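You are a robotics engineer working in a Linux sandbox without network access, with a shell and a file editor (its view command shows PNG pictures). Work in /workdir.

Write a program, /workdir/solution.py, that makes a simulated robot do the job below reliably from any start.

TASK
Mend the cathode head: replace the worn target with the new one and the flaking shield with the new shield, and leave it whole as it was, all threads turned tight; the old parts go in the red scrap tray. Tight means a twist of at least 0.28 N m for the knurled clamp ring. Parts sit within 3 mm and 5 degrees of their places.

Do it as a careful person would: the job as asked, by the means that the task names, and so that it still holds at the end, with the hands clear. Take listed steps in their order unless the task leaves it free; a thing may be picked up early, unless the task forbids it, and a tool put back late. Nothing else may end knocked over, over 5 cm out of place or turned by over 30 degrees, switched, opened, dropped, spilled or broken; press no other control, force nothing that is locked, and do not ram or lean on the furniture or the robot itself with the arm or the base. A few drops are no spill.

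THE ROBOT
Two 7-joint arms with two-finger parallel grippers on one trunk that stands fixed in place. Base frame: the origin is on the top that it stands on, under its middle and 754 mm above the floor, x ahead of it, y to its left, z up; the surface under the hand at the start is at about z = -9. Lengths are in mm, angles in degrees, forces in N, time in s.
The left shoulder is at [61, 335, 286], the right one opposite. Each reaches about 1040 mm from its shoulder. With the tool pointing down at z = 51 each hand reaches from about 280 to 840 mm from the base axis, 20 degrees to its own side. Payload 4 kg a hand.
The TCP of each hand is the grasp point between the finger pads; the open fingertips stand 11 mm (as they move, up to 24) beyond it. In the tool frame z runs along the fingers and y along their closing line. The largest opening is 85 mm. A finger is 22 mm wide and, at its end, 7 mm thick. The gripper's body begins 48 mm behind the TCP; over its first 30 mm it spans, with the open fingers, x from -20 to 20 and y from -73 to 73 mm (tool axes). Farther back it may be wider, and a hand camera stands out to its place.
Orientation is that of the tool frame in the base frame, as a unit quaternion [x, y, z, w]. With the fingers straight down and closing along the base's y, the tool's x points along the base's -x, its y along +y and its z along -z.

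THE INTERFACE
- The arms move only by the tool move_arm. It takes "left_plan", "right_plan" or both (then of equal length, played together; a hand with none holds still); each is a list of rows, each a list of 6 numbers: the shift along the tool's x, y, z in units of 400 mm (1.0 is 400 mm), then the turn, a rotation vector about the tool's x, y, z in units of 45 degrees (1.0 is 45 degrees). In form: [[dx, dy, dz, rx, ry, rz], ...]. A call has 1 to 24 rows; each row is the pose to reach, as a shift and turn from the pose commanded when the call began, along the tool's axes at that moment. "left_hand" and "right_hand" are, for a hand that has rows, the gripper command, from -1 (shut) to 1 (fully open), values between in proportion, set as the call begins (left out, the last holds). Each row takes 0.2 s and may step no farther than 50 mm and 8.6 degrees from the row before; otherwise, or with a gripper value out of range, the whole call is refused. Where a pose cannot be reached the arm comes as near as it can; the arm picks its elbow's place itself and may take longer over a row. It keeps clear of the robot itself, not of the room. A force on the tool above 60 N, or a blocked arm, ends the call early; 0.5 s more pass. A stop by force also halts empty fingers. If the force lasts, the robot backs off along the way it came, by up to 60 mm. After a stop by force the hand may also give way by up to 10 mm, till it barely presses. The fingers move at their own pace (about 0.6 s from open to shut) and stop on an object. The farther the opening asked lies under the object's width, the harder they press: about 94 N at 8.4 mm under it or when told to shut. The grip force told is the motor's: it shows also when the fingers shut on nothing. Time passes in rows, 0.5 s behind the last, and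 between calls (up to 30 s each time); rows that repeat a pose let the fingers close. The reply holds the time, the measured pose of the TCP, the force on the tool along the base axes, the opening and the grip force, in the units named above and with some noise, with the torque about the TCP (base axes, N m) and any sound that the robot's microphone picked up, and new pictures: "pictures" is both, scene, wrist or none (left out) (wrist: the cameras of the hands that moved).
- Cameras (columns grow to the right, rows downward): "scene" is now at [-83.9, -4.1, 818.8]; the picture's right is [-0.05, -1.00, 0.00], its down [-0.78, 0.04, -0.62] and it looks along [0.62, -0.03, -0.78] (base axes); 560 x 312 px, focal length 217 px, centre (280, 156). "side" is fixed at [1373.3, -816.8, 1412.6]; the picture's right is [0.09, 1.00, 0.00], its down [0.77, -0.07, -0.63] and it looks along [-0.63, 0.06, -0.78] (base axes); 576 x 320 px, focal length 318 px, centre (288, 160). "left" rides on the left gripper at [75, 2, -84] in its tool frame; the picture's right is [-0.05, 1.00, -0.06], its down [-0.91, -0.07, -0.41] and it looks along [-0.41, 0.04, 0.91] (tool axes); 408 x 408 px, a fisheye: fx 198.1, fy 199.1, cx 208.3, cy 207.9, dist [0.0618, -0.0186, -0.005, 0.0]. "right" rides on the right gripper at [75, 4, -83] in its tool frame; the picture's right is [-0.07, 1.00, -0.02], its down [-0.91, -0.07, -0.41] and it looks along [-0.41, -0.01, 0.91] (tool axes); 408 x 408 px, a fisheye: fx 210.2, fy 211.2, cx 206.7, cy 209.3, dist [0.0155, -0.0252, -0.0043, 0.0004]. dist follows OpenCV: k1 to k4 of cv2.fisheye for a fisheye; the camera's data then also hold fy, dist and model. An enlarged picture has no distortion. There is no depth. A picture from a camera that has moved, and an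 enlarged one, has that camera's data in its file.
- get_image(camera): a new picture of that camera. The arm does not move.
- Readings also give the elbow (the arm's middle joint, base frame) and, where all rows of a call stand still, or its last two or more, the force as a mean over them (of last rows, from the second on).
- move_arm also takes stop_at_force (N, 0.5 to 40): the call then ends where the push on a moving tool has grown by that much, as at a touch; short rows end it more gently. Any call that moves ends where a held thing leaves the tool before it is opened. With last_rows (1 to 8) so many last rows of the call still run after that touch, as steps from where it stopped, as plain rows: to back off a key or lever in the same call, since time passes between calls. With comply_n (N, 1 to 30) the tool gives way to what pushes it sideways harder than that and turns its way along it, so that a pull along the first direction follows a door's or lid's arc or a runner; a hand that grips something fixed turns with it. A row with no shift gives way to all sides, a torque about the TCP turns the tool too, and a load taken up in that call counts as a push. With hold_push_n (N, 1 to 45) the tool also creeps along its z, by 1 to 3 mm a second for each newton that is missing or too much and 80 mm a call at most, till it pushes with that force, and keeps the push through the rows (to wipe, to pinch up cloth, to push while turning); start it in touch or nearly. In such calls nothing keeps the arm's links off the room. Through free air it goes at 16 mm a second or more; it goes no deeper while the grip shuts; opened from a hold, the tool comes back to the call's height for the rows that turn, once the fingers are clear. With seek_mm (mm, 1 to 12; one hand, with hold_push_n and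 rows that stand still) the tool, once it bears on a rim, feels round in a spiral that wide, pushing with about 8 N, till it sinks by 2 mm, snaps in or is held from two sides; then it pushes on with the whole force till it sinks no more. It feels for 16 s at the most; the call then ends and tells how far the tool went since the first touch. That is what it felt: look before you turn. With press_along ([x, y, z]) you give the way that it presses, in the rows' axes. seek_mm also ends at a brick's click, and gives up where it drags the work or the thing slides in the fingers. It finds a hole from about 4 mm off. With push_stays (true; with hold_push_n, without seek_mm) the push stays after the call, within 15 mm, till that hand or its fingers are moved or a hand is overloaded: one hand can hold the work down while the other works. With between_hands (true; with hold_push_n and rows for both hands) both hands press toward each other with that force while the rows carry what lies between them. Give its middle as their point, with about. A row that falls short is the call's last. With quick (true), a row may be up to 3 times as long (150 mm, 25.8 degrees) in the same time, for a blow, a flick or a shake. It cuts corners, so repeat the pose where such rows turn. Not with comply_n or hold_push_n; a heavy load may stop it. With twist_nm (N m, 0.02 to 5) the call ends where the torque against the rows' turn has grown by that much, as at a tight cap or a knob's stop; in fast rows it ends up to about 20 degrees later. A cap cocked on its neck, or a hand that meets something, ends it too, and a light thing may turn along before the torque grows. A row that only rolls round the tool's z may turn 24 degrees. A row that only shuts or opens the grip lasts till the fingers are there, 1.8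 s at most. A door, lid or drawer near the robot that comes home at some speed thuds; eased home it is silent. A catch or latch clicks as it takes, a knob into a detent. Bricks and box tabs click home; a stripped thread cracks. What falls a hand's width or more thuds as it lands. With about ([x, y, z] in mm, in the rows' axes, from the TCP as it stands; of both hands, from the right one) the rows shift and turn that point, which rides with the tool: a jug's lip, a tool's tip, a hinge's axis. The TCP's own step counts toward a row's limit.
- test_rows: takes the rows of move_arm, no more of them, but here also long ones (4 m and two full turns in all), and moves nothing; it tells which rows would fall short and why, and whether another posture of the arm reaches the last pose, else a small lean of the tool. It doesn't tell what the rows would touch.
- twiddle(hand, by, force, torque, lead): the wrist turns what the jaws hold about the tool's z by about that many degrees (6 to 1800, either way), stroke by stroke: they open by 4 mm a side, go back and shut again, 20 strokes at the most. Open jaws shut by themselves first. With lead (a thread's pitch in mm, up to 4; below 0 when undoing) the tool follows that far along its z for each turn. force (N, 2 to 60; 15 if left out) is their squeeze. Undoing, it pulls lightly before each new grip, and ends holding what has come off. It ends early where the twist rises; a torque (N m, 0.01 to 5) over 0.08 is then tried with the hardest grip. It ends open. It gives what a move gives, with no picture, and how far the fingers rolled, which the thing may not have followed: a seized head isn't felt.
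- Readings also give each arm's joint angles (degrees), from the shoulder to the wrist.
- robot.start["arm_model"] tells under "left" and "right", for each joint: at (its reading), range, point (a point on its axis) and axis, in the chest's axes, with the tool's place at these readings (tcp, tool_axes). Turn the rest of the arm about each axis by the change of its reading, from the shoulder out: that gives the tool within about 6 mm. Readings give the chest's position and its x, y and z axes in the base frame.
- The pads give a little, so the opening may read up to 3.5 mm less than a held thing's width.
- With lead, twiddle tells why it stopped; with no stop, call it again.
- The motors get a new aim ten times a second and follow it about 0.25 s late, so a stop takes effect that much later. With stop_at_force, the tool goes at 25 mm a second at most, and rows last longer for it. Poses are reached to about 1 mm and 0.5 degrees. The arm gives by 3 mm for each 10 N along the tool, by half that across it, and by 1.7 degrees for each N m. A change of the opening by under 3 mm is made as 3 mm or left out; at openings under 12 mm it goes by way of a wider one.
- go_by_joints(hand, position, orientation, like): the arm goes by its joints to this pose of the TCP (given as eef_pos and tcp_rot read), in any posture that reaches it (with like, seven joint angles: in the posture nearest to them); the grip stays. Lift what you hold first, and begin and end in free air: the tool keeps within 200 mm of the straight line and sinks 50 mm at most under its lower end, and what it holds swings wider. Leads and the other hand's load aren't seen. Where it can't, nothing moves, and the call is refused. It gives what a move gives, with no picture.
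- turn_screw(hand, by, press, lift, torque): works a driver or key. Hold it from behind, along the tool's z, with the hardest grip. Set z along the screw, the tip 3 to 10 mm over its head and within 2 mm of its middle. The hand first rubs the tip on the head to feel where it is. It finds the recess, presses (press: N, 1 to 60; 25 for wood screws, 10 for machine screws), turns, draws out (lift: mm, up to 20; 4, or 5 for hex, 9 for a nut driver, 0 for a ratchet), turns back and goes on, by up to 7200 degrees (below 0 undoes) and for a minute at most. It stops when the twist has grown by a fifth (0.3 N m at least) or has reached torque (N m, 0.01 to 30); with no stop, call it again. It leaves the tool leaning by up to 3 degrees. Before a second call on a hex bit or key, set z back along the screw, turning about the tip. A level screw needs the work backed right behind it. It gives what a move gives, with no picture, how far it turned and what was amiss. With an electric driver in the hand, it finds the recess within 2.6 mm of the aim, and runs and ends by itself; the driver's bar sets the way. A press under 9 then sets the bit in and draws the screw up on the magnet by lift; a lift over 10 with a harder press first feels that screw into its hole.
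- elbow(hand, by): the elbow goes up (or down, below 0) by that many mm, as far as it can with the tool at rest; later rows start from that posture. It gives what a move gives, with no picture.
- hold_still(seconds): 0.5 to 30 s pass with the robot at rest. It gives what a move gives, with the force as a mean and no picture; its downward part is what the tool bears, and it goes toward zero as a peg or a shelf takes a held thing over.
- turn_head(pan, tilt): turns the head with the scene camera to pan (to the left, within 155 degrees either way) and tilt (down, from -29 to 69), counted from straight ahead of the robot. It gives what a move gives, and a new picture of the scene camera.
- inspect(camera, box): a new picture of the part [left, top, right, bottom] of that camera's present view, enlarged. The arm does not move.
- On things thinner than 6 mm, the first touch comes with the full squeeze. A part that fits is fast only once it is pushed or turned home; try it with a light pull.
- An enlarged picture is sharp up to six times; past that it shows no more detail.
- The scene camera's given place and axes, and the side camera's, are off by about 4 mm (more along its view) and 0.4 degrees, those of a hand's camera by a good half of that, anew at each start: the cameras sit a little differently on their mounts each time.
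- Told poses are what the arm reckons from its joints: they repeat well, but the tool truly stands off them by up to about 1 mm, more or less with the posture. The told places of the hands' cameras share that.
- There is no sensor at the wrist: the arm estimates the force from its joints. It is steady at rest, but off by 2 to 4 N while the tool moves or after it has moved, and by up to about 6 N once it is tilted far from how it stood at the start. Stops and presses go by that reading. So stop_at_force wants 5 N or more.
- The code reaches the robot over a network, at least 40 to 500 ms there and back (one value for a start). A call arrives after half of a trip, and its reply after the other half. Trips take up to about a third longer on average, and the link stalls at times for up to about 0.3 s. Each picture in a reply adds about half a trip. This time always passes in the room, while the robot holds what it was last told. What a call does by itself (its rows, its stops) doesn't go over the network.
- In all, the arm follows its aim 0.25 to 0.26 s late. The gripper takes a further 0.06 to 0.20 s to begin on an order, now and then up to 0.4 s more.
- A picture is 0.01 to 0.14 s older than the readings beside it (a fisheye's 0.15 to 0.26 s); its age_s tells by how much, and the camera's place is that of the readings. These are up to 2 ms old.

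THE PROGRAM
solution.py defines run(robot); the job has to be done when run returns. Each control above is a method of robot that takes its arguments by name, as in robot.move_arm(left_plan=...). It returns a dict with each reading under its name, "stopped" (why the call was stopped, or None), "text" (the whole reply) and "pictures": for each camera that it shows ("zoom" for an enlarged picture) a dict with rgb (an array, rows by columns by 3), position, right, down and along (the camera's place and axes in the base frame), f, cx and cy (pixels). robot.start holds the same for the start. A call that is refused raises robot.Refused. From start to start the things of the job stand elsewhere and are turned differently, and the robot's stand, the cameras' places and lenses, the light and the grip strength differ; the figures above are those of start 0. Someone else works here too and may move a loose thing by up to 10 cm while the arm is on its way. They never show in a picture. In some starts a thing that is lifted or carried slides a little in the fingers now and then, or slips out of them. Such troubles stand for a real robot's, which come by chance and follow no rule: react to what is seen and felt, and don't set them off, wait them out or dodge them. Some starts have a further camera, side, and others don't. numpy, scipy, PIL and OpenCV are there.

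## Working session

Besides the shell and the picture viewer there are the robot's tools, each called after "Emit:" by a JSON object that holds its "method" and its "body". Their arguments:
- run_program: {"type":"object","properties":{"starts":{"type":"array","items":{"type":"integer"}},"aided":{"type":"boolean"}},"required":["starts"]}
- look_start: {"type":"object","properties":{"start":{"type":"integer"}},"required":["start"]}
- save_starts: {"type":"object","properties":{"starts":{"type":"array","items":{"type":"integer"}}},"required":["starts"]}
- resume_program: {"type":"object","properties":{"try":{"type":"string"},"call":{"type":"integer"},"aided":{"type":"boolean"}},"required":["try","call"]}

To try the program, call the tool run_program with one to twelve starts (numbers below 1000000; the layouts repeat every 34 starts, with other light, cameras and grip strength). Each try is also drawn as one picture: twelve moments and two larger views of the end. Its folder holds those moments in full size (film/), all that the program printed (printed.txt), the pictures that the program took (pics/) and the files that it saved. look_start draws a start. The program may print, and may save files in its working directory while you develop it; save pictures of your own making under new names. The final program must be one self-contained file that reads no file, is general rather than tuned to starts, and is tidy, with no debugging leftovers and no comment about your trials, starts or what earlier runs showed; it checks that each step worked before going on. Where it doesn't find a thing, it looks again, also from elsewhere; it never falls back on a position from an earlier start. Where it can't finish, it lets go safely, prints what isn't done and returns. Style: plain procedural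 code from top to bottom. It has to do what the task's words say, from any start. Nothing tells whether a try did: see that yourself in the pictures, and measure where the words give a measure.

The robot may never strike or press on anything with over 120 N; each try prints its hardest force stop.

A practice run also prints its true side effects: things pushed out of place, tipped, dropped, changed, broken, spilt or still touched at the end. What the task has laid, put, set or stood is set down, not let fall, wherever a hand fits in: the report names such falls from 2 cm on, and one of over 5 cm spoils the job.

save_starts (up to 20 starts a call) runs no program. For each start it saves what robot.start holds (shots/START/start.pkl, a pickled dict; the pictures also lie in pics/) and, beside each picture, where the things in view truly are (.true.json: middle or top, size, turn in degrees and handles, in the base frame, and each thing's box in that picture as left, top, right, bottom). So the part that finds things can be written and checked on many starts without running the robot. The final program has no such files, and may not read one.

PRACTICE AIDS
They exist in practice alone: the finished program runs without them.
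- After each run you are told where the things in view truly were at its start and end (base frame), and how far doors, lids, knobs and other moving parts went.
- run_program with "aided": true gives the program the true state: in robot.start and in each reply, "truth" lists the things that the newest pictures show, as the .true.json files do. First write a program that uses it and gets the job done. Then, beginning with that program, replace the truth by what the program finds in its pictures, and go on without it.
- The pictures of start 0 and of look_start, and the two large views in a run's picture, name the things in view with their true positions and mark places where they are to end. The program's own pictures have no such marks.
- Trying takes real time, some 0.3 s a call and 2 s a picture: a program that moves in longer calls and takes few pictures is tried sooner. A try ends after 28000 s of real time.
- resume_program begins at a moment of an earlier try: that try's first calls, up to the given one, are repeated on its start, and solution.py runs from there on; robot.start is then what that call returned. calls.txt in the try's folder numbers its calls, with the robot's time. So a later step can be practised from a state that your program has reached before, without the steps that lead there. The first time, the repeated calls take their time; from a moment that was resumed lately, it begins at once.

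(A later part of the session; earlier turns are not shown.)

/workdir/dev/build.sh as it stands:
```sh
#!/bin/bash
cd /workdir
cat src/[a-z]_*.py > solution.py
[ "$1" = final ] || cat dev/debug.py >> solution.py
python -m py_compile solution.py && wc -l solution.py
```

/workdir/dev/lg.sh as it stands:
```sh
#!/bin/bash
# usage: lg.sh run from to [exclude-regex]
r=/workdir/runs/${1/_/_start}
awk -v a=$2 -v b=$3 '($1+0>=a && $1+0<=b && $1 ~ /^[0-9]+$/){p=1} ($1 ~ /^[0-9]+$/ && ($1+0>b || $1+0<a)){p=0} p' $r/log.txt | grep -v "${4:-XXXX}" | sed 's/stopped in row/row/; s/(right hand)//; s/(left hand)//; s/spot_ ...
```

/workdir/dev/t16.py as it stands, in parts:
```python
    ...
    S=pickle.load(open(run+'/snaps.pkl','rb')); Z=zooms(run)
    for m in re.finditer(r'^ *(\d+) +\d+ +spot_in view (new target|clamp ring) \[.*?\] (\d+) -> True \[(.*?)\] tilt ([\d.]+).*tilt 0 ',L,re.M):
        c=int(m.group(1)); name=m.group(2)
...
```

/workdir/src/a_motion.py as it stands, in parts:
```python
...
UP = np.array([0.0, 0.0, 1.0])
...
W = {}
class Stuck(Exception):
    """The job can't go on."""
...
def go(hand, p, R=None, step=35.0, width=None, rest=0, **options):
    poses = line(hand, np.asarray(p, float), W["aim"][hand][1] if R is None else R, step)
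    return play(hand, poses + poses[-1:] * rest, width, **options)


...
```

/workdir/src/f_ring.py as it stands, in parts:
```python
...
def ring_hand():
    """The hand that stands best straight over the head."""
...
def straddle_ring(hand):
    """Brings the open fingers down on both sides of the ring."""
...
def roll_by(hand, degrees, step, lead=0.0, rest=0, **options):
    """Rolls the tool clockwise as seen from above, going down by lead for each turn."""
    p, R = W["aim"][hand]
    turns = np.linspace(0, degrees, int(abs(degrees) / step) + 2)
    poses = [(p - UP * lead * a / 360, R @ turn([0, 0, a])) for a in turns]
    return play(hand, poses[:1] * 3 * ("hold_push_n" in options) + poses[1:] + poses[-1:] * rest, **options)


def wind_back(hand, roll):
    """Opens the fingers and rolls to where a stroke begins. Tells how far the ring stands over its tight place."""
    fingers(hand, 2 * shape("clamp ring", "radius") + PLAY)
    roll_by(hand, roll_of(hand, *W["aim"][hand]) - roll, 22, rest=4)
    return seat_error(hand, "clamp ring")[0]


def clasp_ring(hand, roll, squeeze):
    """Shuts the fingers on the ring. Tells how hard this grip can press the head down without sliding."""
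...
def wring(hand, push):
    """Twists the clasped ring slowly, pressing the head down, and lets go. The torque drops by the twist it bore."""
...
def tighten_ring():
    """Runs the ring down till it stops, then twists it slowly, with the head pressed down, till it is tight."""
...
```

```bash
cd /workdir && dev/build.sh final; sed -n '/> tighten_ring/,/> mount new shield/p' runs/046_start98/log.txt | sed 's/stopped in row/row/; s/(right hand)//; s/(left hand)//; s/spot_in view//; s/the torque grew by the amount asked.*/TWIST/; s/  */ /g; s/head \[.*TRUE/TRUE/' | cut -c1-190
```

```text
1524 solution.py
 170 340 > tighten_ring
 171 340 TRUE [709.0, -39.0] [2.0, 41.0] tilt 0 yaw 34.0
 173 342 TRUE [709.0, -39.0] [2.0, 41.0] tilt 0 yaw 34.0
 173 342 seat_error right clamp ring -> (2.80,0.06,0.35) 
 175 344 move {'stop_at_f': '8'} [709.6, -38.5, 63.3] R(az24,lean0.1) F [-0.8, -0.8, 0.1] T 0.04 w 59.2 g 0.1 
 176 346 move {'right_han': '0.40'} [709.6, -38.5, 63.6] R(az24,lean0.1) F [-0.8, -0.8, 0.0] T 0.04 w 59.2 g 0.6 
 178 351 TRUE [709.0, -39.0] [2.0, 41.0] tilt 0 yaw 34.0
 178 351 seat_error right clamp ring -> (2.58,0.22,0.12) 
 180 352 move {'right_han': '-0.03'} [709.2, -39.2, 63.2] R(az156,lean0.0) F [-0.7, 0.6, 1.4] T 0.0 w 46.4 g 37.8 
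 181 353 move {'hold_push': '11.34', 'twist_nm': '0.35'} [709.4, -39.4, 62.5] R(az-108,lean0.1) F [-4.0, -0.1, 11.6] T -0.05 w 46.4 g 37.6 
 182 361 move {'right_han': '0.40'} [709.2, -39.5, 62.3] R(az-108,lean0.1) F [-0.8, 0.6, 0.6] T -0.02 w 59.2 g 0.0 
 184 369 TRUE [709.0, -39.0] [2.0, 41.0] tilt 0 yaw 34.0
 184 369 seat_error right clamp ring -> (1.85,0.30,0.20) 
 186 370 move {'right_han': '-0.03'} [709.1, -39.1, 62.7] R(az156,lean0.3) F [-1.8, -1.2, -1.2] T -0.13 w 46.4 g 39.1 
 187 372 move {'hold_push': '11.73', 'twist_nm': '0.35'} [709.4, -39.4, 61.9] R(az-108,lean0.2) F [-7.3, -3.4, 11.6] T -0.02 w 46.4 g 39.5 
 188 381 move {'right_han': '0.40'} [709.3, -39.4, 61.8] R(az-108,lean0.2) F [-1.9, -0.8, 0.1] T -0.03 w 59.6 g 0.3 
 190 388 TRUE [709.0, -39.0] [2.0, 41.0] tilt 0 yaw 34.0
 190 388 seat_error right clamp ring -> (1.29,0.16,0.27) 
 192 390 move {'right_han': '-0.03'} [709.2, -39.4, 61.9] R(az156,lean0.2) F [-0.3, 0.3, -0.7] T -0.17 w 46.0 g 38.0 
 193 391 move {'hold_push': '11.40', 'twist_nm': '0.35'} [709.7, -39.3, 61.3] R(az-108,lean0.2) F [-6.3, -2.5, 11.5] T -0.08 w 46.0 g 38.1 
 194 401 move {'right_han': '0.40'} [709.6, -39.3, 61.2] R(az-108,lean0.2) F [-1.8, -0.5, -0.3] T -0.08 w 59.2 g 0.1 
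 196 409 TRUE [709.0, -39.0] [2.0, 41.0] tilt 0 yaw 34.0
 196 409 seat_error right clamp ring -> (0.60,0.20,0.03) 
 198 411 move {'right_han': '-0.03'} [709.3, -38.8, 61.4] R(az156,lean0.1) F [0.1, -0.5, -0.4] T -0.16 w 46.4 g 38.8 
 199 412 move {'hold_push': '11.64', 'twist_nm': '0.35'} [709.4, -39.4, 60.4] R(az-108,lean0.3) F [-7.0, -3.7, 11.5] T -0.02 w 46.4 g 38.4 
 200 420 move {'right_han': '0.40'} [709.4, -39.5, 60.3] R(az-108,lean0.2) F [-1.7, -0.9, -0.1] T -0.04 w 59.6 g 0.1 
 202 428 TRUE [709.0, -39.0] [2.0, 41.0] tilt 0 yaw 33.0
 202 428 seat_error right clamp ring -> (-0.03,0.17,0.13) 
 204 429 move {'right_han': '-0.19'} [708.9, -38.7, 61.0] R(az156,lean0.4) F [-1.4, -1.7, -0.3] T -0.07 w 46.4 g 95.6 
 206 432 move {'twist_nm': '0.65'} [709.1, -38.4, 61.0] R(az137,lean0.4) F [-6.3, -4.0, 13.5] T 0.0 w 46.4 g 95.8 
 207 437 move {'right_han': '0.40'} [709.1, -38.4, 60.8] R(az137,lean0.4) F [-1.3, -1.4, 0.6] T -0.1 w 60.1 g 0.2 
 208 440 wring right 20.00 -> 0.10 
 209 440 move {'right_han': '0.40'} [709.1, -38.4, 60.9] R(az136,lean0.3) F [-1.6, -0.9, 0.9] T -0.11 w 60.1 g 0.1 
 211 442 TRUE [710.0, -39.0] [2.0, 41.0] tilt 0 yaw 33.0
 211 442 seat_error right clamp ring -> (0.01,0.08,0.21) 
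 213 444 move {'right_han': '-0.03'} [709.6, -39.0, 60.4] R(az156,lean0.4) F [0.4, 1.7, 0.2] T -0.01 w 46.4 g 41.6 
 214 445 move {'hold_push': '12.48', 'twist_nm': '0.35'} [712.2, -39.6, 60.1] R(az122,lean0.5) F [0.7, 0.4, 0.0] T -0.19 w 46.4 g 41.7 row 7 : TWIST
 215 447 move {'right_han': '0.40'} [711.9, -39.5, 59.9] R(az122,lean0.5) F [-1.3, 0.0, 0.0] T -0.07 w 59.2 g 0.1 
 217 451 TRUE [712.0, -40.0] [2.0, 41.0] tilt 0 yaw 11.0
 217 451 seat_error right clamp ring -> (0.13,0.11,0.17) 
 219 452 move {'right_han': '-0.19'} [712.4, -39.5, 61.1] R(az156,lean0.2) F [-1.4, -0.1, 0.2] T -0.23 w 46.4 g 95.6 
 221 455 move {'twist_nm': '0.65'} [713.9, -38.9, 61.2] R(az147,lean0.5) F [-1.6, 0.8, 1.6] T -0.24 w 46.4 g 95.9 row 12 : TWIST
 224 462 move {'right_han': '0.40'} [714.0, -38.7, 61.0] R(az146,lean0.6) F [-1.7, 0.8, 1.1] T -0.24 w 59.2 g 0.1 
 225 464 wring right 20.00 -> 0.54 
 226 466 > mount new shield 4.00
```

```bash
cd /workdir && ls src old | head -80 && cat src/f_ring.py
```

```text
old:
a_motion_v0.py
src_016
src_045
src_ctx5
src_ctx6
src_ctx7
src_ctx8a
src_ctx8b

src:
a_motion.py
b_vision.py
c_look.py
d_plan.py
e_handle.py
f_ring.py
g_run.py
# The thread's pitch in mm, a stroke in degrees, the twist that is aimed at and the least that counts as tight in N m.
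PITCH, STROKE, TWIST, TIGHT = 1.0, 264.0, 0.65, 0.28


def ring_hand():
    """The hand that stands best straight over the head."""
    def cost(hand):
        far = apart(top_of("head"), shoulder(hand))
        return far / 10 + max(far - 720, 238 - far, 0) * 10 + 15 * (hand != W["hand"])

    return use(min(HANDS, key=cost))


def ring_pose(hand, roll):
    return grip_pose("clamp ring", top_of("clamp ring"), UP, frame(bearing(top_of("head") - shoulder(hand)) + roll))


def straddle_ring(hand):
    """Brings the open fingers down on both sides of the ring."""
    locate("clamp ring")
    p, R = ring_pose(hand, 0)
    travel(hand, p + 40 * UP, R, 2 * shape("clamp ring", "radius") + PLAY)
    seat_error(hand, "clamp ring")
    p, R = ring_pose(hand, 0)
    go(hand, p + 21 * UP, R, step=8)
    if ease(hand, p, R, step=4, stop_at_force=8):
        rise(hand)
        raise Setback("the fingers met something on the way to the clamp ring")


def roll_by(hand, degrees, step, lead=0.0, rest=0, **options):
    """Rolls the tool clockwise as seen from above, going down by lead for each turn."""
    p, R = W["aim"][hand]
    turns = np.linspace(0, degrees, int(abs(degrees) / step) + 2)
    poses = [(p - UP * lead * a / 360, R @ turn([0, 0, a])) for a in turns]
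    return play(hand, poses[:1] * 3 * ("hold_push_n" in options) + poses[1:] + poses[-1:] * rest, **options)


def wind_back(hand, roll):
    """Opens the fingers and rolls to where a stroke begins. Tells how far the ring stands over its tight place."""
    fingers(hand, 2 * shape("clamp ring", "radius") + PLAY)
    roll_by(hand, roll_of(hand, *W["aim"][hand]) - roll, 22, rest=4)
    return seat_error(hand, "clamp ring")[0]


def clasp_ring(hand, roll, squeeze):
    """Shuts the fingers on the ring. Tells how hard this grip can press the head down without sliding."""
    ease(hand, *ring_pose(hand, roll))
    fingers(hand, 2 * shape("clamp ring", "radius") - squeeze)
    if abs(opening(hand) - 2 * shape("clamp ring", "radius")) > 3.6:
        fingers(hand, 2 * shape("clamp ring", "radius") + PLAY)
        raise Setback("the clamp ring is not in the fingers")
    return float(np.clip(0.3 * W["reply"][hand + "_grip_force"], 7, 20))


def unscrew_ring():
    """Turns the ring back, pressing the head down to break it loose, till it rises no more."""
    hand = ring_hand()
    straddle_ring(hand)
    over = wind_back(hand, -STROKE / 2)
    for _ in range(14):
        push = clasp_ring(hand, -STROKE / 2, 10)
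        first = 24.0 * (over < 0.4)
        if first:
            roll_by(hand, -first, 3, hold_push_n=push)
        roll_by(hand, first - STROKE, 18, PITCH)
        before, over = over, wind_back(hand, -STROKE / 2)
        if over > 1.5 and over - before < 0.35:
            break
    go(hand, W["aim"][hand][0] + 38 * UP, step=10)


def take_ring_off():
    if "clamp ring" in W["clinging"]:
        unscrew_ring()
        W["clinging"].discard("clamp ring")
    locate("clamp ring")
    move_part("clamp ring", "board")


def wring(hand, push):
    """Twists the clasped ring slowly, pressing the head down, and lets go. The torque drops by the twist it bore."""
    pressed = W["aim"][hand][0][2] - 0.5 * push
    go(hand, flat(W["aim"][hand][0]) + pressed * UP, step=3, rest=1, lag=12)
    if roll_by(hand, 20, 1, lag=12, twist_nm=TWIST):
        go(hand, flat(W["aim"][hand][0]) + pressed * UP, step=3, lag=12)
        roll_by(hand, 1.7, 1, rest=2, lag=12)
    strained = W["reply"][hand + "_torque"][2]
    fingers(hand, 2 * shape("clamp ring", "radius") + PLAY)
    twist = strained - W["reply"][hand + "_torque"][2]
    go(hand, W["aim"][hand][0] + 0.5 * push * UP)
    return twist


def tighten_ring():
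    """Runs the ring down till it stops, then twists it slowly, with the head pressed down, till it is tight."""
    hand, down, firm = ring_hand(), False, 0
    straddle_ring(hand)
    for _ in range(18):
        over = wind_back(hand, STROKE / 2)
        if down and over < 0.6:
            W["twist"] = wring(hand, clasp_ring(hand, STROKE / 2, 12))
            down, firm = W["twist"] > 0.12, firm + (W["twist"] > TIGHT)
            if W["twist"] > 1.5 * TIGHT or firm == 3:
                break
        else:
            push = clasp_ring(hand, STROKE / 2, 5)
            down = roll_by(hand, STROKE, 13.5, PITCH, hold_push_n=push, twist_nm=0.35) or over < 0.6
    go(hand, W["aim"][hand][0] + 42 * UP, step=10)
    if over > 0.6:
        raise Stuck("the clamp ring does not run down its thread")
```

```bash
cd /workdir && cat dev/build.sh && diff -r src old/src_045 && echo same; wc -l solution.py; ls runs | tail -20
```

```text
#!/bin/bash
cd /workdir
cat src/[a-z]_*.py > solution.py
[ "$1" = final ] || cat dev/debug.py >> solution.py
python -m py_compile solution.py && wc -l solution.py
same
1524 solution.py
038_start88
039_start88
040_start88
041_start88
042_start83
043_start83
044_start80
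045_start100
045_start89
045_start90
045_start91
045_start92
045_start93
045_start94
045_start95
045_start96
045_start97
045_start98
045_start99
046_start98
```

```bash
cd /workdir && W=220 dev/lg.sh 046_98 168 240 "zzzz"; cat src/a_motion.py
```

```text
 168 336 move {'right_han': '0.32'} [708.4, -39.6, 63.0] R(az24,lean0.8) F [-1.4, -0.7, 0.5] T -0.11 w 56.5 g 0.7 
 170 340 head [709.12 -38.74 16.69] 14 -> True [709.21 -38.81 16.66] tilt 0.0 q [1.0] TRUE [709.0, -39.0] [2.0, 41.0] tilt 0 yaw 34.0
 170 340 seat_error right clamp ring -> (2.96,0.16,0.38) 
 170 340 > tighten_ring
 171 340 head [709.21 -38.81 16.66] 12 -> True [709.1 -38.79 16.71] tilt 0.0 q [1.0] TRUE [709.0, -39.0] [2.0, 41.0] tilt 0 yaw 34.0
 173 342 head [709.1 -38.79 16.71] 14 -> True [709.11 -38.75 16.43] tilt 0.0 q [1.0] TRUE [709.0, -39.0] [2.0, 41.0] tilt 0 yaw 34.0
 173 342 seat_error right clamp ring -> (2.80,0.06,0.35) 
 175 344 move {'stop_at_f': '8'} [709.6, -38.5, 63.3] R(az24,lean0.1) F [-0.8, -0.8, 0.1] T 0.04 w 59.2 g 0.1 
 176 346 move {'right_han': '0.40'} [709.6, -38.5, 63.6] R(az24,lean0.1) F [-0.8, -0.8, 0.0] T 0.04 w 59.2 g 0.6 
 178 351 head [709.11 -38.75 16.43] 14 -> True [708.97 -39.08 16.25] tilt 0.1 q [0.65] TRUE [709.0, -39.0] [2.0, 41.0] tilt 0 yaw 34.0
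 178 351 seat_error right clamp ring -> (2.58,0.22,0.12) 
 180 352 move {'right_han': '-0.03'} [709.2, -39.2, 63.2] R(az156,lean0.0) F [-0.7, 0.6, 1.4] T 0.0 w 46.4 g 37.8 
 181 353 move {'hold_push': '11.34', 'twist_nm': '0.35'} [709.4, -39.4, 62.5] R(az-108,lean0.1) F [-4.0, -0.1, 11.6] T -0.05 w 46.4 g 37.6 
 182 361 move {'right_han': '0.40'} [709.2, -39.5, 62.3] R(az-108,lean0.1) F [-0.8, 0.6, 0.6] T -0.02 w 59.2 g 0.0 
 184 369 head [708.97 -39.08 16.25] 14 -> True [709.23 -39.44 16.18] tilt 0.1 q [0.65] TRUE [709.0, -39.0] [2.0, 41.0] tilt 0 yaw 34.0
 184 369 seat_error right clamp ring -> (1.85,0.30,0.20) 
 186 370 move {'right_han': '-0.03'} [709.1, -39.1, 62.7] R(az156,lean0.3) F [-1.8, -1.2, -1.2] T -0.13 w 46.4 g 39.1 
 187 372 move {'hold_push': '11.73', 'twist_nm': '0.35'} [709.4, -39.4, 61.9] R(az-108,lean0.2) F [-7.3, -3.4, 11.6] T -0.02 w 46.4 g 39.5 
 188 381 move {'right_han': '0.40'} [709.3, -39.4, 61.8] R(az-108,lean0.2) F [-1.9, -0.8, 0.1] T -0.03 w 59.6 g 0.3 
 190 388 head [709.23 -39.44 16.18] 14 -> True [709.01 -39.22 16.09] tilt 0.1 q [0.65] TRUE [709.0, -39.0] [2.0, 41.0] tilt 0 yaw 34.0
 190 388 seat_error right clamp ring -> (1.29,0.16,0.27) 
 192 390 move {'right_han': '-0.03'} [709.2, -39.4, 61.9] R(az156,lean0.2) F [-0.3, 0.3, -0.7] T -0.17 w 46.0 g 38.0 
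 193 391 move {'hold_push': '11.40', 'twist_nm': '0.35'} [709.7, -39.3, 61.3] R(az-108,lean0.2) F [-6.3, -2.5, 11.5] T -0.08 w 46.0 g 38.1 
 194 401 move {'right_han': '0.40'} [709.6, -39.3, 61.2] R(az-108,lean0.2) F [-1.8, -0.5, -0.3] T -0.08 w 59.2 g 0.1 
 196 409 head [709.01 -39.22 16.09] 14 -> True [709.41 -39.3 16.23] tilt 0.2 q [0.63] TRUE [709.0, -39.0] [2.0, 41.0] tilt 0 yaw 34.0
 196 409 seat_error right clamp ring -> (0.60,0.20,0.03) 
 198 411 move {'right_han': '-0.03'} [709.3, -38.8, 61.4] R(az156,lean0.1) F [0.1, -0.5, -0.4] T -0.16 w 46.4 g 38.8 
 199 412 move {'hold_push': '11.64', 'twist_nm': '0.35'} [709.4, -39.4, 60.4] R(az-108,lean0.3) F [-7.0, -3.7, 11.5] T -0.02 w 46.4 g 38.4 
 200 420 move {'right_han': '0.40'} [709.4, -39.5, 60.3] R(az-108,lean0.2) F [-1.7, -0.9, -0.1] T -0.04 w 59.6 g 0.1 
 202 428 head [709.41 -39.3 16.23] 14 -> True [709.37 -39.07 16.31] tilt 0.2 q [0.63] TRUE [709.0, -39.0] [2.0, 41.0] tilt 0 yaw 33.0
 202 428 seat_error right clamp ring -> (-0.03,0.17,0.13) 
 204 429 move {'right_han': '-0.19'} [708.9, -38.7, 61.0] R(az156,lean0.4) F [-1.4, -1.7, -0.3] T -0.07 w 46.4 g 95.6 
 206 432 move {'twist_nm': '0.65'} [709.1, -38.4, 61.0] R(az137,lean0.4) F [-6.3, -4.0, 13.5] T 0.0 w 46.4 g 95.8 
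 207 437 move {'right_han': '0.40'} [709.1, -38.4, 60.8] R(az137,lean0.4) F [-1.3, -1.4, 0.6] T -0.1 w 60.1 g 0.2 
 208 440 wring right 20.00 -> 0.10 
 209 440 move {'right_han': '0.40'} [709.1, -38.4, 60.9] R(az136,lean0.3) F [-1.6, -0.9, 0.9] T -0.11 w 60.1 g 0.1 
 211 442 head [709.37 -39.07 16.31] 14 -> True [709.36 -39.16 16.3 ] tilt 0.1 q [0.65] TRUE [710.0, -39.0] [2.0, 41.0] tilt 0 yaw 33.0
 211 442 seat_error right clamp ring -> (0.01,0.08,0.21) 
 213 444 move {'right_han': '-0.03'} [709.6, -39.0, 60.4] R(az156,lean0.4) F [0.4, 1.7, 0.2] T -0.01 w 46.4 g 41.6 
 214 445 move {'hold_push': '12.48', 'twist_nm': '0.35'} [712.2, -39.6, 60.1] R(az122,lean0.5) F [0.7, 0.4, 0.0] T -0.19 w 46.4 g 41.7 row 7 : TWIST
 215 447 move {'right_han': '0.40'} [711.9, -39.5, 59.9] R(az122,lean0.5) F [-1.3, 0.0, 0.0] T -0.07 w 59.2 g 0.1 
 217 451 head [709.36 -39.16 16.3 ] 14 -> True [712.28 -39.59 16.21] tilt 0.1 q [0.67] TRUE [712.0, -40.0] [2.0, 41.0] tilt 0 yaw 11.0
 217 451 seat_error right clamp ring -> (0.13,0.11,0.17) 
 219 452 move {'right_han': '-0.19'} [712.4, -39.5, 61.1] R(az156,lean0.2) F [-1.4, -0.1, 0.2] T -0.23 w 46.4 g 95.6 
 221 455 move {'twist_nm': '0.65'} [713.9, -38.9, 61.2] R(az147,lean0.5) F [-1.6, 0.8, 1.6] T -0.24 w 46.4 g 95.9 row 12 : TWIST
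 224 462 move {'right_han': '0.40'} [714.0, -38.7, 61.0] R(az146,lean0.6) F [-1.7, 0.8, 1.1] T -0.24 w 59.2 g 0.1 
 225 464 wring right 20.00 -> 0.54 
 226 466 > mount new shield 4.00
 226 466 > sight right new shield False
 228 471 new shield [479.28 -112.5 43.18] 40 -> True [479.31 -112.6 42.92] tilt 4.8 q [0.96] TRUE [480.0, -113.0] [2.0, 44.0] tilt 0 yaw 136.0
 228 471 plan_grip left new shield head -> (9.02,[478.55 -112.04 40.53],R(az-46,lean9.9)) 
 228 471 plan_grip right new shield head -> (8.22,[479.21 -112.81 40.63],R(az28,lean4.5)) 
 228 471 > fetch right new shield head
 228 471 plan_grip right new shield head -> (8.22,[479.21 -112.81 40.63],R(az28,lean4.5)) 
 230 477 new shield [479.31 -112.6 42.92] 16 -> True [479.37 -112.8 45.19] tilt 0.2 q [0.95] TRUE [480.0, -113.0] [2.0, 44.0] tilt 0 yaw 136.0
 232 479 move {'stop_at_f': '8'} [479.6, -112.3, 42.9] R(az28,lean2.9) F [-2.2, -0.6, 1.4] T -0.22 w 68.0 g 0.1 
 233 481 move {'right_han': '0.11'} [479.7, -112.1, 43.4] R(az28,lean2.9) F [-2.2, -0.5, 1.7] T -0.22 w 54.8 g 57.7 
 235 485 measure_hold right -> True (new shield,[-0.45 -0.26 -1.51],[-0.05 -0. -1. ]) q [0.78] w 54.8
 237 491 measure_hold right -> True (new shield,[-0.54 -0.15 -1.9 ],[-0.05 -0. -1. ]) q [0.78] w 54.8
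 238 491 head [712.28 -39.59 16.21] 12 -> True [714.01 -38.58 16.57] tilt 0.0 q [0.73] TRUE [714.0, -39.0] [2.0, 41.0] tilt 0 yaw 6.0
import cv2
import numpy as np
from scipy.spatial.distance import cdist
from scipy.spatial.transform import Rotation

UP = np.array([0.0, 0.0, 1.0])
HANDS = ("left", "right")
UPPER_ARM, FOREARM, WRIST = 421.0, 314.0, 309.5
REACH = (246.0, 731.0)
PARK_Z, HIGH_Z = 480.0, 380.0

W = {}


class Stuck(Exception):
    """The job can't go on."""


class Setback(Exception):
    """A step went wrong and may be tried again."""


def unit(v):
    return v / np.linalg.norm(v)


def flat(v):
    return np.array([v[0], v[1], 0.0])


def apart(a, b):
    return float(np.hypot(a[0] - b[0], a[1] - b[1]))


def heading(degrees):
    return np.array([np.cos(np.radians(degrees)), np.sin(np.radians(degrees)), 0.0])


def bearing(v):
    return float(np.degrees(np.arctan2(v[1], v[0])))


def wrap(degrees):
    return (degrees + 180.0) % 360.0 - 180.0


def angle(a, b):
    return float(np.degrees(np.arccos(np.clip(a @ b, -1.0, 1.0))))


def turn(vector):
    return cv2.Rodrigues(np.radians(np.asarray(vector, float)))[0]


def turn_of(matrix):
    return Rotation.from_matrix(matrix).as_rotvec(degrees=True)


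def swing(a, b):
    """The shortest turn, as a rotation vector, that takes direction a to direction b."""
    axis = np.cross(a, b)
    size = np.linalg.norm(axis)
    return (axis / size if size > 1e-9 else heading(0)) * angle(a, b)


def frame(azimuth, lean=0.0):
    """Tool axes: fingers down, camera toward azimuth, fingers leaning toward the camera's side."""
    x = heading(azimuth)
    return np.column_stack([x, np.cross(-UP, x), -UP]) @ turn([0, lean, 0])


def lean_and_azimuth(R):
    lean = swing(-UP, R[:, 2])
    return lean, bearing(turn(-lean) @ R[:, 0])


def pose(hand):
    reply = W["reply"]
    return np.array(reply[hand + "_eef_pos"], float), Rotation.from_quat(reply[hand + "_tcp_rot"]).as_matrix()


def opening(hand):
    return float(W["reply"][hand + "_gripper_width"])


def tip(width):
    """How far the fingertips stand beyond the TCP at this opening."""
    return float(np.interp(width, [0, 20, 37, 50, 60, 72, 85], [24, 24, 22.8, 20.8, 18.9, 15.6, 10.8]))


def shoulder(hand):
    return W["shoulder"][hand]


def partner(hand):
    return HANDS[1 - HANDS.index(hand)]


def to_wrist(hand, p, R):
    return p - WRIST * R[:, 2] - shoulder(hand)


def roll_of(hand, p, R):
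    return wrap(lean_and_azimuth(R)[1] - bearing(to_wrist(hand, p, R)))


def within_reach(hand, p, R):
    """R, leaned as little as is needed for the arm to reach p."""
    for _ in range(120):
        arm = to_wrist(hand, p, R)
        length = np.linalg.norm(arm)
        if REACH[0] <= length <= REACH[1]:
            break
        R = turn(np.cross(unit(flat(arm)), UP) * (0.5 if length > REACH[1] else -0.5)) @ R
    return R


def note(reply):
    W["reply"] = reply
    W["heard"] += str(reply.get("heard", ""))
    return reply


def rows_through(start, poses):
    """The poses, with others put between those that lie too far apart for one row."""
    rows = []
    for (p0, R0), (p1, R1) in zip([start] + poses, poses):
        shift, change = np.linalg.norm(p1 - p0), turn_of(R0.T @ R1)
        only_rolls = np.hypot(change[0], change[1]) < 0.01 and shift < 0.1
        count = int(max(shift / 48, np.linalg.norm(change) / (23.5 if only_rolls else 8.3))) + 1
        rows += [(p0 + t * (p1 - p0), R0 @ turn(t * change)) for t in np.arange(1, count + 1) / count]
    return rows


def play(hand, poses, width=None, lag=3.0, **options):
    """Runs the poses as rows, and keeps track of the commanded pose. Tells why it stopped, or None."""
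    W["parked"].discard(hand)
    while poses:
        (p0, R0), poses = W["aim"][hand], rows_through(W["aim"][hand], poses)
        part, poses = poses[:24], poses[24:]
        order = {hand + "_plan": [np.r_[R0.T @ (p - p0) / 400, turn_of(R0.T @ R) / 45].tolist() for p, R in part]}
        if width is not None:
            order[hand + "_hand"] = float(np.clip(width / 42.5 - 1, -1, 1))
        reply = note(W["robot"].move_arm(**order, **options))
        (p, R), (p1, R1) = pose(hand), part[-1]
        arrived = np.linalg.norm(p - p1) < lag and np.linalg.norm(turn_of(R.T @ R1)) < 0.7 * lag
        W["aim"][hand] = (p1, R1) if arrived and not reply["stopped"] and "hold_push_n" not in options else (p, R)
        if reply["stopped"]:
            return reply["stopped"]
    return None


def line(hand, p1, R1, step, start=None):
    """Poses along a straight line, rolling the way that keeps the wrist off its stops."""
    p0, R0 = start or W["aim"][hand]
    (lean0, azimuth0), (lean1, azimuth1) = lean_and_azimuth(R0), lean_and_azimuth(R1)
    sweep = wrap(bearing(to_wrist(hand, p1, R1)) - bearing(to_wrist(hand, p0, R0)))
    spin = sweep + roll_of(hand, p1, R1) - roll_of(hand, p0, R0)
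    count = int(max(np.linalg.norm(p1 - p0) / step, np.hypot(spin, np.linalg.norm(lean1 - lean0)) / 6.5)) + 1
    poses = []
    for t in np.arange(1, count + 1) / count:
        p = p0 + t * (p1 - p0)
        poses.append((p, within_reach(hand, p, turn(lean0 + t * (lean1 - lean0)) @ frame(azimuth0 + t * spin))))
    return poses


def go(hand, p, R=None, step=35.0, width=None, rest=0, **options):
    poses = line(hand, np.asarray(p, float), W["aim"][hand][1] if R is None else R, step)
    return play(hand, poses + poses[-1:] * rest, width, **options)


def fingers(hand, width):
    play(hand, [W["aim"][hand]], width)


def wound_up(hand):
    """Whether the arm has drifted into a posture from which a joint may soon come to its end."""
    joints = np.array(W["reply"][hand + "_joint angles"], float)
    return joints[1] < -25 or np.abs(joints[[0, 2, 4]]).max() > 135


def high_over(hand, p):
    out = flat(p - shoulder(hand))
    return flat(shoulder(hand)) + unit(out) * np.clip(np.linalg.norm(out), 280, 590) + HIGH_Z * UP


def park(hand):
    if hand in W["parked"]:
        return
    go(hand, high_over(hand, pose(hand)[0]))
    outward = 35.0 if hand == "left" else -35.0
    p, R = flat(shoulder(hand)) + 330 * heading(outward) + PARK_Z * UP, frame(outward)
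    try:
        note(W["robot"].go_by_joints(hand=hand, position=p.tolist(), like=[-35, 4, 0, 70, 0, 106, 0],
                                     orientation=Rotation.from_matrix(R).as_quat().tolist()))
        W["aim"][hand] = (p, R) if np.linalg.norm(pose(hand)[0] - p) < 3 else pose(hand)
    except W["robot"].Refused:
        go(hand, p, R)
    W["parked"].add(hand)
```

```bash
cd /workdir && cat src/g_run.py; for s in 89 90 91 92 93 94 95 96 97 98 99 100; do echo "== $s"; cat runs/045_start$s/printed.txt; done; ls runs/045_start98
```

```text
def snap_shield():
    """Presses on the new shield with both fingertips, harder each time, till it is heard or seen to be home."""
    name, hand, width = "new shield", ring_hand(), 43 * W["scale"]
    locate(name)
    R = frame(bearing(top_of("head") - shoulder(hand)))
    travel(hand, top_of(name) + (tip(width) + 22) * UP, R, 70)
    seat_error(hand, name)
    touch, W["heard"] = top_of(name) + tip(width) * UP, ""
    go(hand, touch + 7 * UP, step=5, width=width, rest=2)
    ease(hand, touch - 5 * UP, R, step=2, stop_at_force=6)
    for force, rock in ((24, 0), (45, 0), (45, 1.5)):
        if "snap" not in W["heard"]:
            p = W["aim"][hand][0]
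            play(hand, [(p, turn(rock * heading(45 * k)) @ R) for k in range(9)] + [(p, R)], hold_push_n=force)
    go(hand, touch + 6 * UP, R, step=3)
    go(hand, touch + 22 * UP, step=6, width=70, rest=3)
    over, beside, tilt = seat_error(hand, name)
    if beside > 2 or tilt > 2.5 or over > 4:
        W["mounted"].discard(name)
        persist(mount, name, 4.0)
    if over > (1.2 if "snap" in W["heard"] else 0.7):
        raise Setback("the new shield has not snapped home")


def stand_back(hand):
    """Sets down what the hand still holds, lets go and takes the hand out of the way."""
    try:
        if W["held"] and hand == W["hand"]:
            set_down(hand, "board")
    except (Setback, W["robot"].Refused) as reason:
        print("While setting down:", reason)
    if W["reply"][hand + "_grip_force"] > 5:
        fingers(hand, opening(hand) + PLAY)
    rise(hand)
    park(hand)


def run(robot):
    begin(robot)
    steps = [("finding the kit", find_kit),
             ("measuring the head", ring_hand),
             ("scrapping the flaking shield", scrap, "flaking shield"),
             ("taking the clamp ring off", take_ring_off),
             ("scrapping the worn target", scrap, "worn target"),
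             ("putting the new target in", mount, "new target", 1.0),
             ("putting the clamp ring on", mount, "clamp ring", 5.0),
             ("tightening the clamp ring", tighten_ring),
             ("putting the new shield on", mount, "new shield", 4.0),
             ("pressing the new shield home", snap_shield),
             ("a last look at the flaking shield", scrap, "flaking shield"),
             ("a last look at the worn target", scrap, "worn target")]
    try:
        while steps:
            persist(*steps[0][1:])
            steps.pop(0)
        print(f"The new parts are on and the old ones in the tray. The clamp ring bore {W['twist']:.2f} N m.")
        if W["twist"] <= TIGHT:
            print("Not done for sure: tightening the clamp ring")
    except (Stuck, robot.Refused) as reason:
        print(f"Stopped because {reason}. Not done:", "; ".join(step[0] for step in steps))
    for hand in HANDS:
        stand_back(hand)
== 89
The new parts are on and the old ones in the tray. The clamp ring bore 0.76 N m.
== 90
The new parts are on and the old ones in the tray. The clamp ring bore 0.75 N m.
== 91
The new parts are on and the old ones in the tray. The clamp ring bore 0.87 N m.
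== 92
Trying again: the clamp ring is not in the fingers
Trying again: the new shield is not in the fingers
The new parts are on and the old ones in the tray. The clamp ring bore 0.74 N m.
== 93
The new parts are on and the old ones in the tray. The clamp ring bore 0.77 N m.
== 94
Trying again: the flaking shield still holds on to the head
The new parts are on and the old ones in the tray. The clamp ring bore 0.79 N m.
== 95
The new parts are on and the old ones in the tray. The clamp ring bore 0.47 N m.
== 96
The new parts are on and the old ones in the tray. The clamp ring bore 0.55 N m.
== 97
The new parts are on and the old ones in the tray. The clamp ring bore 0.77 N m.
== 98
The new parts are on and the old ones in the tray. The clamp ring bore 0.59 N m.
== 99
The new parts are on and the old ones in the tray. The clamp ring bore 0.78 N m.
== 100
Trying again: the clamp ring is not in the fingers
The new parts are on and the old ones in the tray. The clamp ring bore 0.65 N m.
calls.txt
film
film.png
pics
printed.txt
solution.py
```

```bash
cd /workdir && python - <<'EOF'
import re
p='src/f_ring.py'
s=open(p).read()
old=s[s.index('def tighten_ring'):]
new='''def tighten_ring():
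    """Runs the ring down, slowly near its seat, then twists it, with the head pressed down, till it is tight."""
    hand, down, firm = ring_hand(), False, 0
    straddle_ring(hand)
    for _ in range(24):
        over = wind_back(hand, STROKE / 2)
        if down and over < 0.6:
            W["twist"] = wring(hand, clasp_ring(hand, STROKE / 2, 12))
            down, firm = W["twist"] > 0.12, firm + (W["twist"] > TIGHT)
            if W["twist"] > 1.5 * TIGHT or firm == 3:
                break
        else:
            stroke = float(np.clip(360 * (over - 0.3) / PITCH, SHORT_STROKE, STROKE))
            push = clasp_ring(hand, STROKE / 2, 12 if over < 0.6 else 5)
            down = roll_by(hand, stroke, stroke / 19.5, PITCH, hold_push_n=push, twist_nm=0.35) or over < 0.4
    go(hand, W["aim"][hand][0] + 42 * UP, step=10)
    if over > 0.6:
        raise Stuck("the clamp ring does not run down its thread")


'''
s=s.replace(old,new)
s=s.replace('''# The thread's pitch in mm, a stroke in degrees, the twist that is aimed at and the least that counts as tight in N m.
PITCH, STROKE, TWIST, TIGHT = 1.0, 264.0, 0.65, 0.28''','''# The thread's pitch in mm, strokes in degrees, the twist that is aimed at and the least that counts as tight in N m.
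PITCH, STROKE, SHORT_STROKE, TWIST, TIGHT = 1.0, 264.0, 80.0, 0.65, 0.28''')
open(p,'w').write(s)
EOF
diff -r src old/src_045; cat dev/resume.py; python dev/resume.py 046_start98 170
```

```text
diff -r src/f_ring.py old/src_045/f_ring.py
1,2c1,2
< # The thread's pitch in mm, strokes in degrees, the twist that is aimed at and the least that counts as tight in N m.
< PITCH, STROKE, SHORT_STROKE, TWIST, TIGHT = 1.0, 264.0, 80.0, 0.65, 0.28
---
> # The thread's pitch in mm, a stroke in degrees, the twist that is aimed at and the least that counts as tight in N m.
> PITCH, STROKE, TWIST, TIGHT = 1.0, 264.0, 0.65, 0.28
96c96
<     """Runs the ring down, slowly near its seat, then twists it, with the head pressed down, till it is tight."""
---
>     """Runs the ring down till it stops, then twists it slowly, with the head pressed down, till it is tight."""
99c99
<     for _ in range(24):
---
>     for _ in range(18):
107,109c107,108
<             stroke = float(np.clip(360 * (over - 0.3) / PITCH, SHORT_STROKE, STROKE))
<             push = clasp_ring(hand, STROKE / 2, 12 if over < 0.6 else 5)
<             down = roll_by(hand, stroke, stroke / 19.5, PITCH, hold_push_n=push, twist_nm=0.35) or over < 0.4
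---
>             push = clasp_ring(hand, STROKE / 2, 5)
>             down = roll_by(hand, STROKE, 13.5, PITCH, hold_push_n=push, twist_nm=0.35) or over < 0.6
import sys,pickle,base64,os
run,call=sys.argv[1],int(sys.argv[2])
S=pickle.load(open(f'/workdir/runs/{run}/snaps.pkl','rb'))
if call not in S: print({k:v['n'] for k,v in S.items()}); sys.exit()
os.system('/workdir/dev/build.sh')
open('/workdir/solution.py','a').write(f'''
def begin(robot):
    import base64
    W.update(pickle.loads(base64.b64decode({base64.b64encode(pickle.dumps(S[call]))!r})), robot=robot, reply=robot.start)
    W.setdefault("clinging", {{"clamp ring"}} if W["n"] <= 4 else set()); W.setdefault("unseen", set()); W.setdefault("barred", dict(left=[], right=[]))
    for l in W["lens"].values(): l["rgb"]=np.zeros((408,408,3) if "dist" in l else (312,560,3))
    if "scene" not in W["lens"]: W["lens"]["scene"]=robot.r.get_image(camera="scene")["pictures"]["scene"]
    DBG["skip"]=W["n"]; DBG["calls"]={call}
'''+(open(sys.argv[3]).read() if len(sys.argv)>3 else ''))
1608 solution.py
```

Emit:
{"method": "resume_program", "body": {"try": "046_start98", "call": 170, "aided": true}}

```text
start 98: the program ran to its end; ended at 554 s after 103 calls; force stops 0; side effects: none; picture: runs/047_start98/film.png
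truly, at the start (base frame, mm): cathode head middle [709.0, -39.0, 22.0], turned 34.0 degrees; new target middle [548.0, -109.0, 7.0], turned -4.0 degrees; new shield middle [479.0, -113.0, 23.0], turned 136.0 degrees; worn target middle [709.0, -39.0, 45.0], turned 34.0 degrees; flaking shield middle [709.0, -39.0, 36.0], turned 34.0 degrees; scrap tray top [928.0, -88.0, 6.0], turned 178.0 degrees; sputter leaflet middle [727.0, 235.0, 121.0], turned -3.0 degrees; blue lab t-shirt middle [203.0, -56.0, 38.0], its own corners (two of the hem, then the upper outer ends) [[297.0, -53.0, -2.0], [191.0, -74.0, -4.0], [291.0, 68.0, 6.0], [268.0, -120.0, -4.0]], the middle of its top edge [94.0, -17.0, -1.0], 12% lying open; sputter head kit board middle [712.0, -28.0, -2.0], turned -3.0 degrees
truly, at the end (base frame, mm): cathode head middle [712.0, -39.0, 22.0], turned 29.0 degrees; new target middle [712.0, -39.0, 45.0], turned -8.0 degrees; knurled clamp ring middle [712.0, -39.0, 42.0], turned -8.0 degrees; new shield middle [712.0, -39.0, 36.0], turned 73.0 degrees; worn target middle [879.0, -106.0, 11.0], turned 56.0 degrees; flaking shield middle [968.0, -79.0, 27.0], turned 39.0 degrees; scrap tray top [928.0, -88.0, 6.0], turned 178.0 degrees
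The new parts are on and the old ones in the tray. The clamp ring bore 0.54 N m.
```

```bash
cd /workdir && W=200 dev/lg.sh 047_98 170 255 "right_han"
```

```text
 170 340 > tighten_ring
 171 340 head [709.21 -38.81 16.66] 12 -> True [708.97 -38.96 16.59] tilt 0.0 q [1.0] TRUE [709.0, -39.0] [2.0, 41.0] tilt 0 yaw 34.0
 173 342 head [708.97 -38.96 16.59] 14 -> True [709.07 -38.91 16.82] tilt 0.0 q [1.0] TRUE [709.0, -39.0] [2.0, 41.0] tilt 0 yaw 34.0
 173 342 seat_error right clamp ring -> (2.75,0.04,0.26) 
 175 344 move {'stop_at_f': '8'} [709.3, -38.9, 63.2] R(az24,lean0.1) F [-0.8, -0.8, 0.1] T 0.03 w 59.6 g 0.0 
 178 351 head [709.07 -38.91 16.82] 14 -> True [708.84 -39.33 16.33] tilt 0.0 q [0.65] TRUE [709.0, -39.0] [2.0, 41.0] tilt 0 yaw 34.0
 178 351 seat_error right clamp ring -> (2.66,0.13,0.10) 
 181 353 move {'hold_push': '11.16', 'twist_nm': '0.35'} [709.2, -39.3, 62.5] R(az-108,lean0.2) F [-2.2, 0.2, 11.1] T 0.01 w 46.4 g 38.1 
 184 369 head [708.84 -39.33 16.33] 14 -> True [708.96 -39.25 16.05] tilt 0.1 q [0.66] TRUE [709.0, -39.0] [2.0, 41.0] tilt 0 yaw 34.0
 184 369 seat_error right clamp ring -> (1.89,0.29,0.26) 
 187 371 move {'hold_push': '11.55', 'twist_nm': '0.35'} [709.0, -39.7, 61.1] R(az-108,lean0.1) F [-3.9, -0.8, 12.1] T -0.04 w 46.4 g 38.5 
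 190 388 head [708.96 -39.25 16.05] 14 -> True [709.13 -39.38 16.31] tilt 0.1 q [0.64] TRUE [709.0, -39.0] [2.0, 41.0] tilt 0 yaw 34.0
 190 388 seat_error right clamp ring -> (1.30,0.15,0.24) 
 193 391 move {'hold_push': '11.43', 'twist_nm': '0.35'} [709.4, -39.5, 61.4] R(az-107,lean0.2) F [-4.6, -0.7, 9.5] T -0.02 w 46.0 g 38.0 
 196 407 head [709.13 -39.38 16.31] 14 -> True [709.23 -39.39 16.13] tilt 0.0 q [0.65] TRUE [709.0, -39.0] [2.0, 41.0] tilt 0 yaw 34.0
 196 407 seat_error right clamp ring -> (0.66,0.10,0.09) 
 199 410 move {'hold_push': '11.91', 'twist_nm': '0.35'} [709.4, -39.3, 60.6] R(az27,lean0.1) F [-4.0, -2.3, 10.1] T -0.08 w 46.4 g 39.7 
 202 421 head [709.23 -39.39 16.13] 14 -> True [709.26 -39.3 16.39] tilt 0.1 q [0.63] TRUE [709.0, -39.0] [2.0, 41.0] tilt 0 yaw 34.0
 202 421 seat_error right clamp ring -> (0.27,0.22,0.04) 
 205 424 move {'hold_push': '20.00', 'twist_nm': '0.35'} [709.7, -39.1, 61.0] R(az76,lean0.1) F [-8.9, -3.1, 19.7] T -0.02 w 46.0 g 96.1 
 208 436 head [709.26 -39.3 16.39] 14 -> True [709.43 -39.37 16.15] tilt 0.2 q [0.62] TRUE [709.0, -39.0] [2.0, 41.0] tilt 0 yaw 34.0
 208 436 seat_error right clamp ring -> (0.04,0.33,0.15) 
 212 441 move {'twist_nm': '0.65'} [710.0, -39.5, 60.7] R(az136,lean0.3) F [-5.0, -1.9, 13.1] T -0.14 w 46.4 g 95.8 
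 214 448 wring right 20.00 -> 0.02 
 217 451 head [709.43 -39.37 16.15] 14 -> True [709.34 -39.22 16.36] tilt 0.1 q [0.68] TRUE [710.0, -39.0] [2.0, 41.0] tilt 0 yaw 34.0
 217 451 seat_error right clamp ring -> (0.22,0.08,0.14) 
 220 454 move {'hold_push': '20.00', 'twist_nm': '0.35'} [710.4, -38.6, 60.6] R(az85,lean0.3) F [0.4, 0.2, -0.2] T -0.15 w 46.4 g 95.5 row 22 : TWIST
 223 463 head [709.34 -39.22 16.36] 14 -> True [710.04 -39.02 16.16] tilt 0.1 q [0.67] TRUE [710.0, -39.0] [2.0, 41.0] tilt 0 yaw 32.0
 223 463 seat_error right clamp ring -> (0.09,0.11,0.20) 
 227 468 move {'twist_nm': '0.65'} [711.2, -38.8, 60.5] R(az153,lean0.3) F [0.0, 0.8, 1.5] T -0.11 w 46.4 g 95.8 row 6 : TWIST
 231 476 wring right 20.00 -> 0.54 
 232 478 > mount new shield 4.00
 232 478 > sight right new shield False
 234 483 new shield [479.28 -112.5 43.18] 40 -> True [479.46 -112.53 42.93] tilt 3.7 q [0.98] TRUE [480.0, -113.0] [2.0, 44.0] tilt 0 yaw 136.0
 234 483 plan_grip left new shield head -> (8.97,[478.66 -111.87 40.52],R(az-46,lean9.6)) 
 234 483 plan_grip right new shield head -> (8.23,[479.46 -112.64 40.62],R(az27,lean4.0)) 
 234 483 > fetch right new shield head
 234 483 plan_grip right new shield head -> (8.23,[479.46 -112.64 40.62],R(az27,lean4.0)) 
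 236 489 new shield [479.46 -112.53 42.93] 16 -> True [479.61 -112.97 45.27] tilt 0.2 q [0.95] TRUE [480.0, -113.0] [2.0, 44.0] tilt 0 yaw 136.0
 238 491 move {'stop_at_f': '8'} [480.2, -112.4, 43.0] R(az28,lean3.3) F [-0.9, -0.1, 0.7] T -0.17 w 68.0 g 0.1 
 241 496 measure_hold right -> True (new shield,[-0.96 -0.36 -1.72],[-0.05 0. -1. ]) q [0.79] w 54.8
 243 502 measure_hold right -> True (new shield,[-1.13 -0.19 -1.92],[-0.05 -0. -1. ]) q [0.77] w 54.8
 244 502 head [710.04 -39.02 16.16] 12 -> True [711.38 -38.73 16.82] tilt 0.1 q [0.73] TRUE [711.0, -39.0] [2.0, 41.0] tilt 0 yaw 29.0
 247 507 move {'stop_at_f': '6'} [712.1, -39.8, 60.3] R(az-36,lean3.2) F [-1.2, -0.9, -0.3] T -0.01 w 54.8 g 57.5 
 248 512 move {'stop_at_f': '6'} [712.1, -39.3, 56.4] R(az-36,lean3.2) F [0.6, -1.3, -0.9] T 0.04 w 54.8 g 57.3 row 6 : FORCE heard: snap
 248 514 lower_onto_head right new shield [0. 0. 0.] -> -0.21 
 248 514 > release right
 251 518 head [711.38 -38.73 16.82] 14 -> True [711.46 -38.77 16.59] tilt 0.1 q [0.81] TRUE [711.0, -39.0] [2.0, 41.0] tilt 0 yaw 29.0
 251 518 seat_error right new shield -> (-0.08,0.11,0.24) 
 251 518 > snap_shield
 252 518 head [711.46 -38.77 16.59] 12 -> True [711.4 -38.77 16.66] tilt 0.1 q [0.81] TRUE [711.0, -39.0] [2.0, 41.0] tilt 0 yaw 29.0
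 254 522 head [711.4 -38.77 16.66] 14 -> True [711.28 -38.65 16.66] tilt 0.1 q [0.84] TRUE [711.0, -39.0] [2.0, 41.0] tilt 0 yaw 29.0
 254 522 seat_error right new shield -> (0.07,0.03,0.11) 
```

```bash
cd /workdir && dev/build.sh final && cp -r src old/src_048 && awk 'length>120' solution.py | wc -l && grep -n "pickle\|open(\|truth\|DBG" solution.py
```

```text
1525 solution.py
0
```

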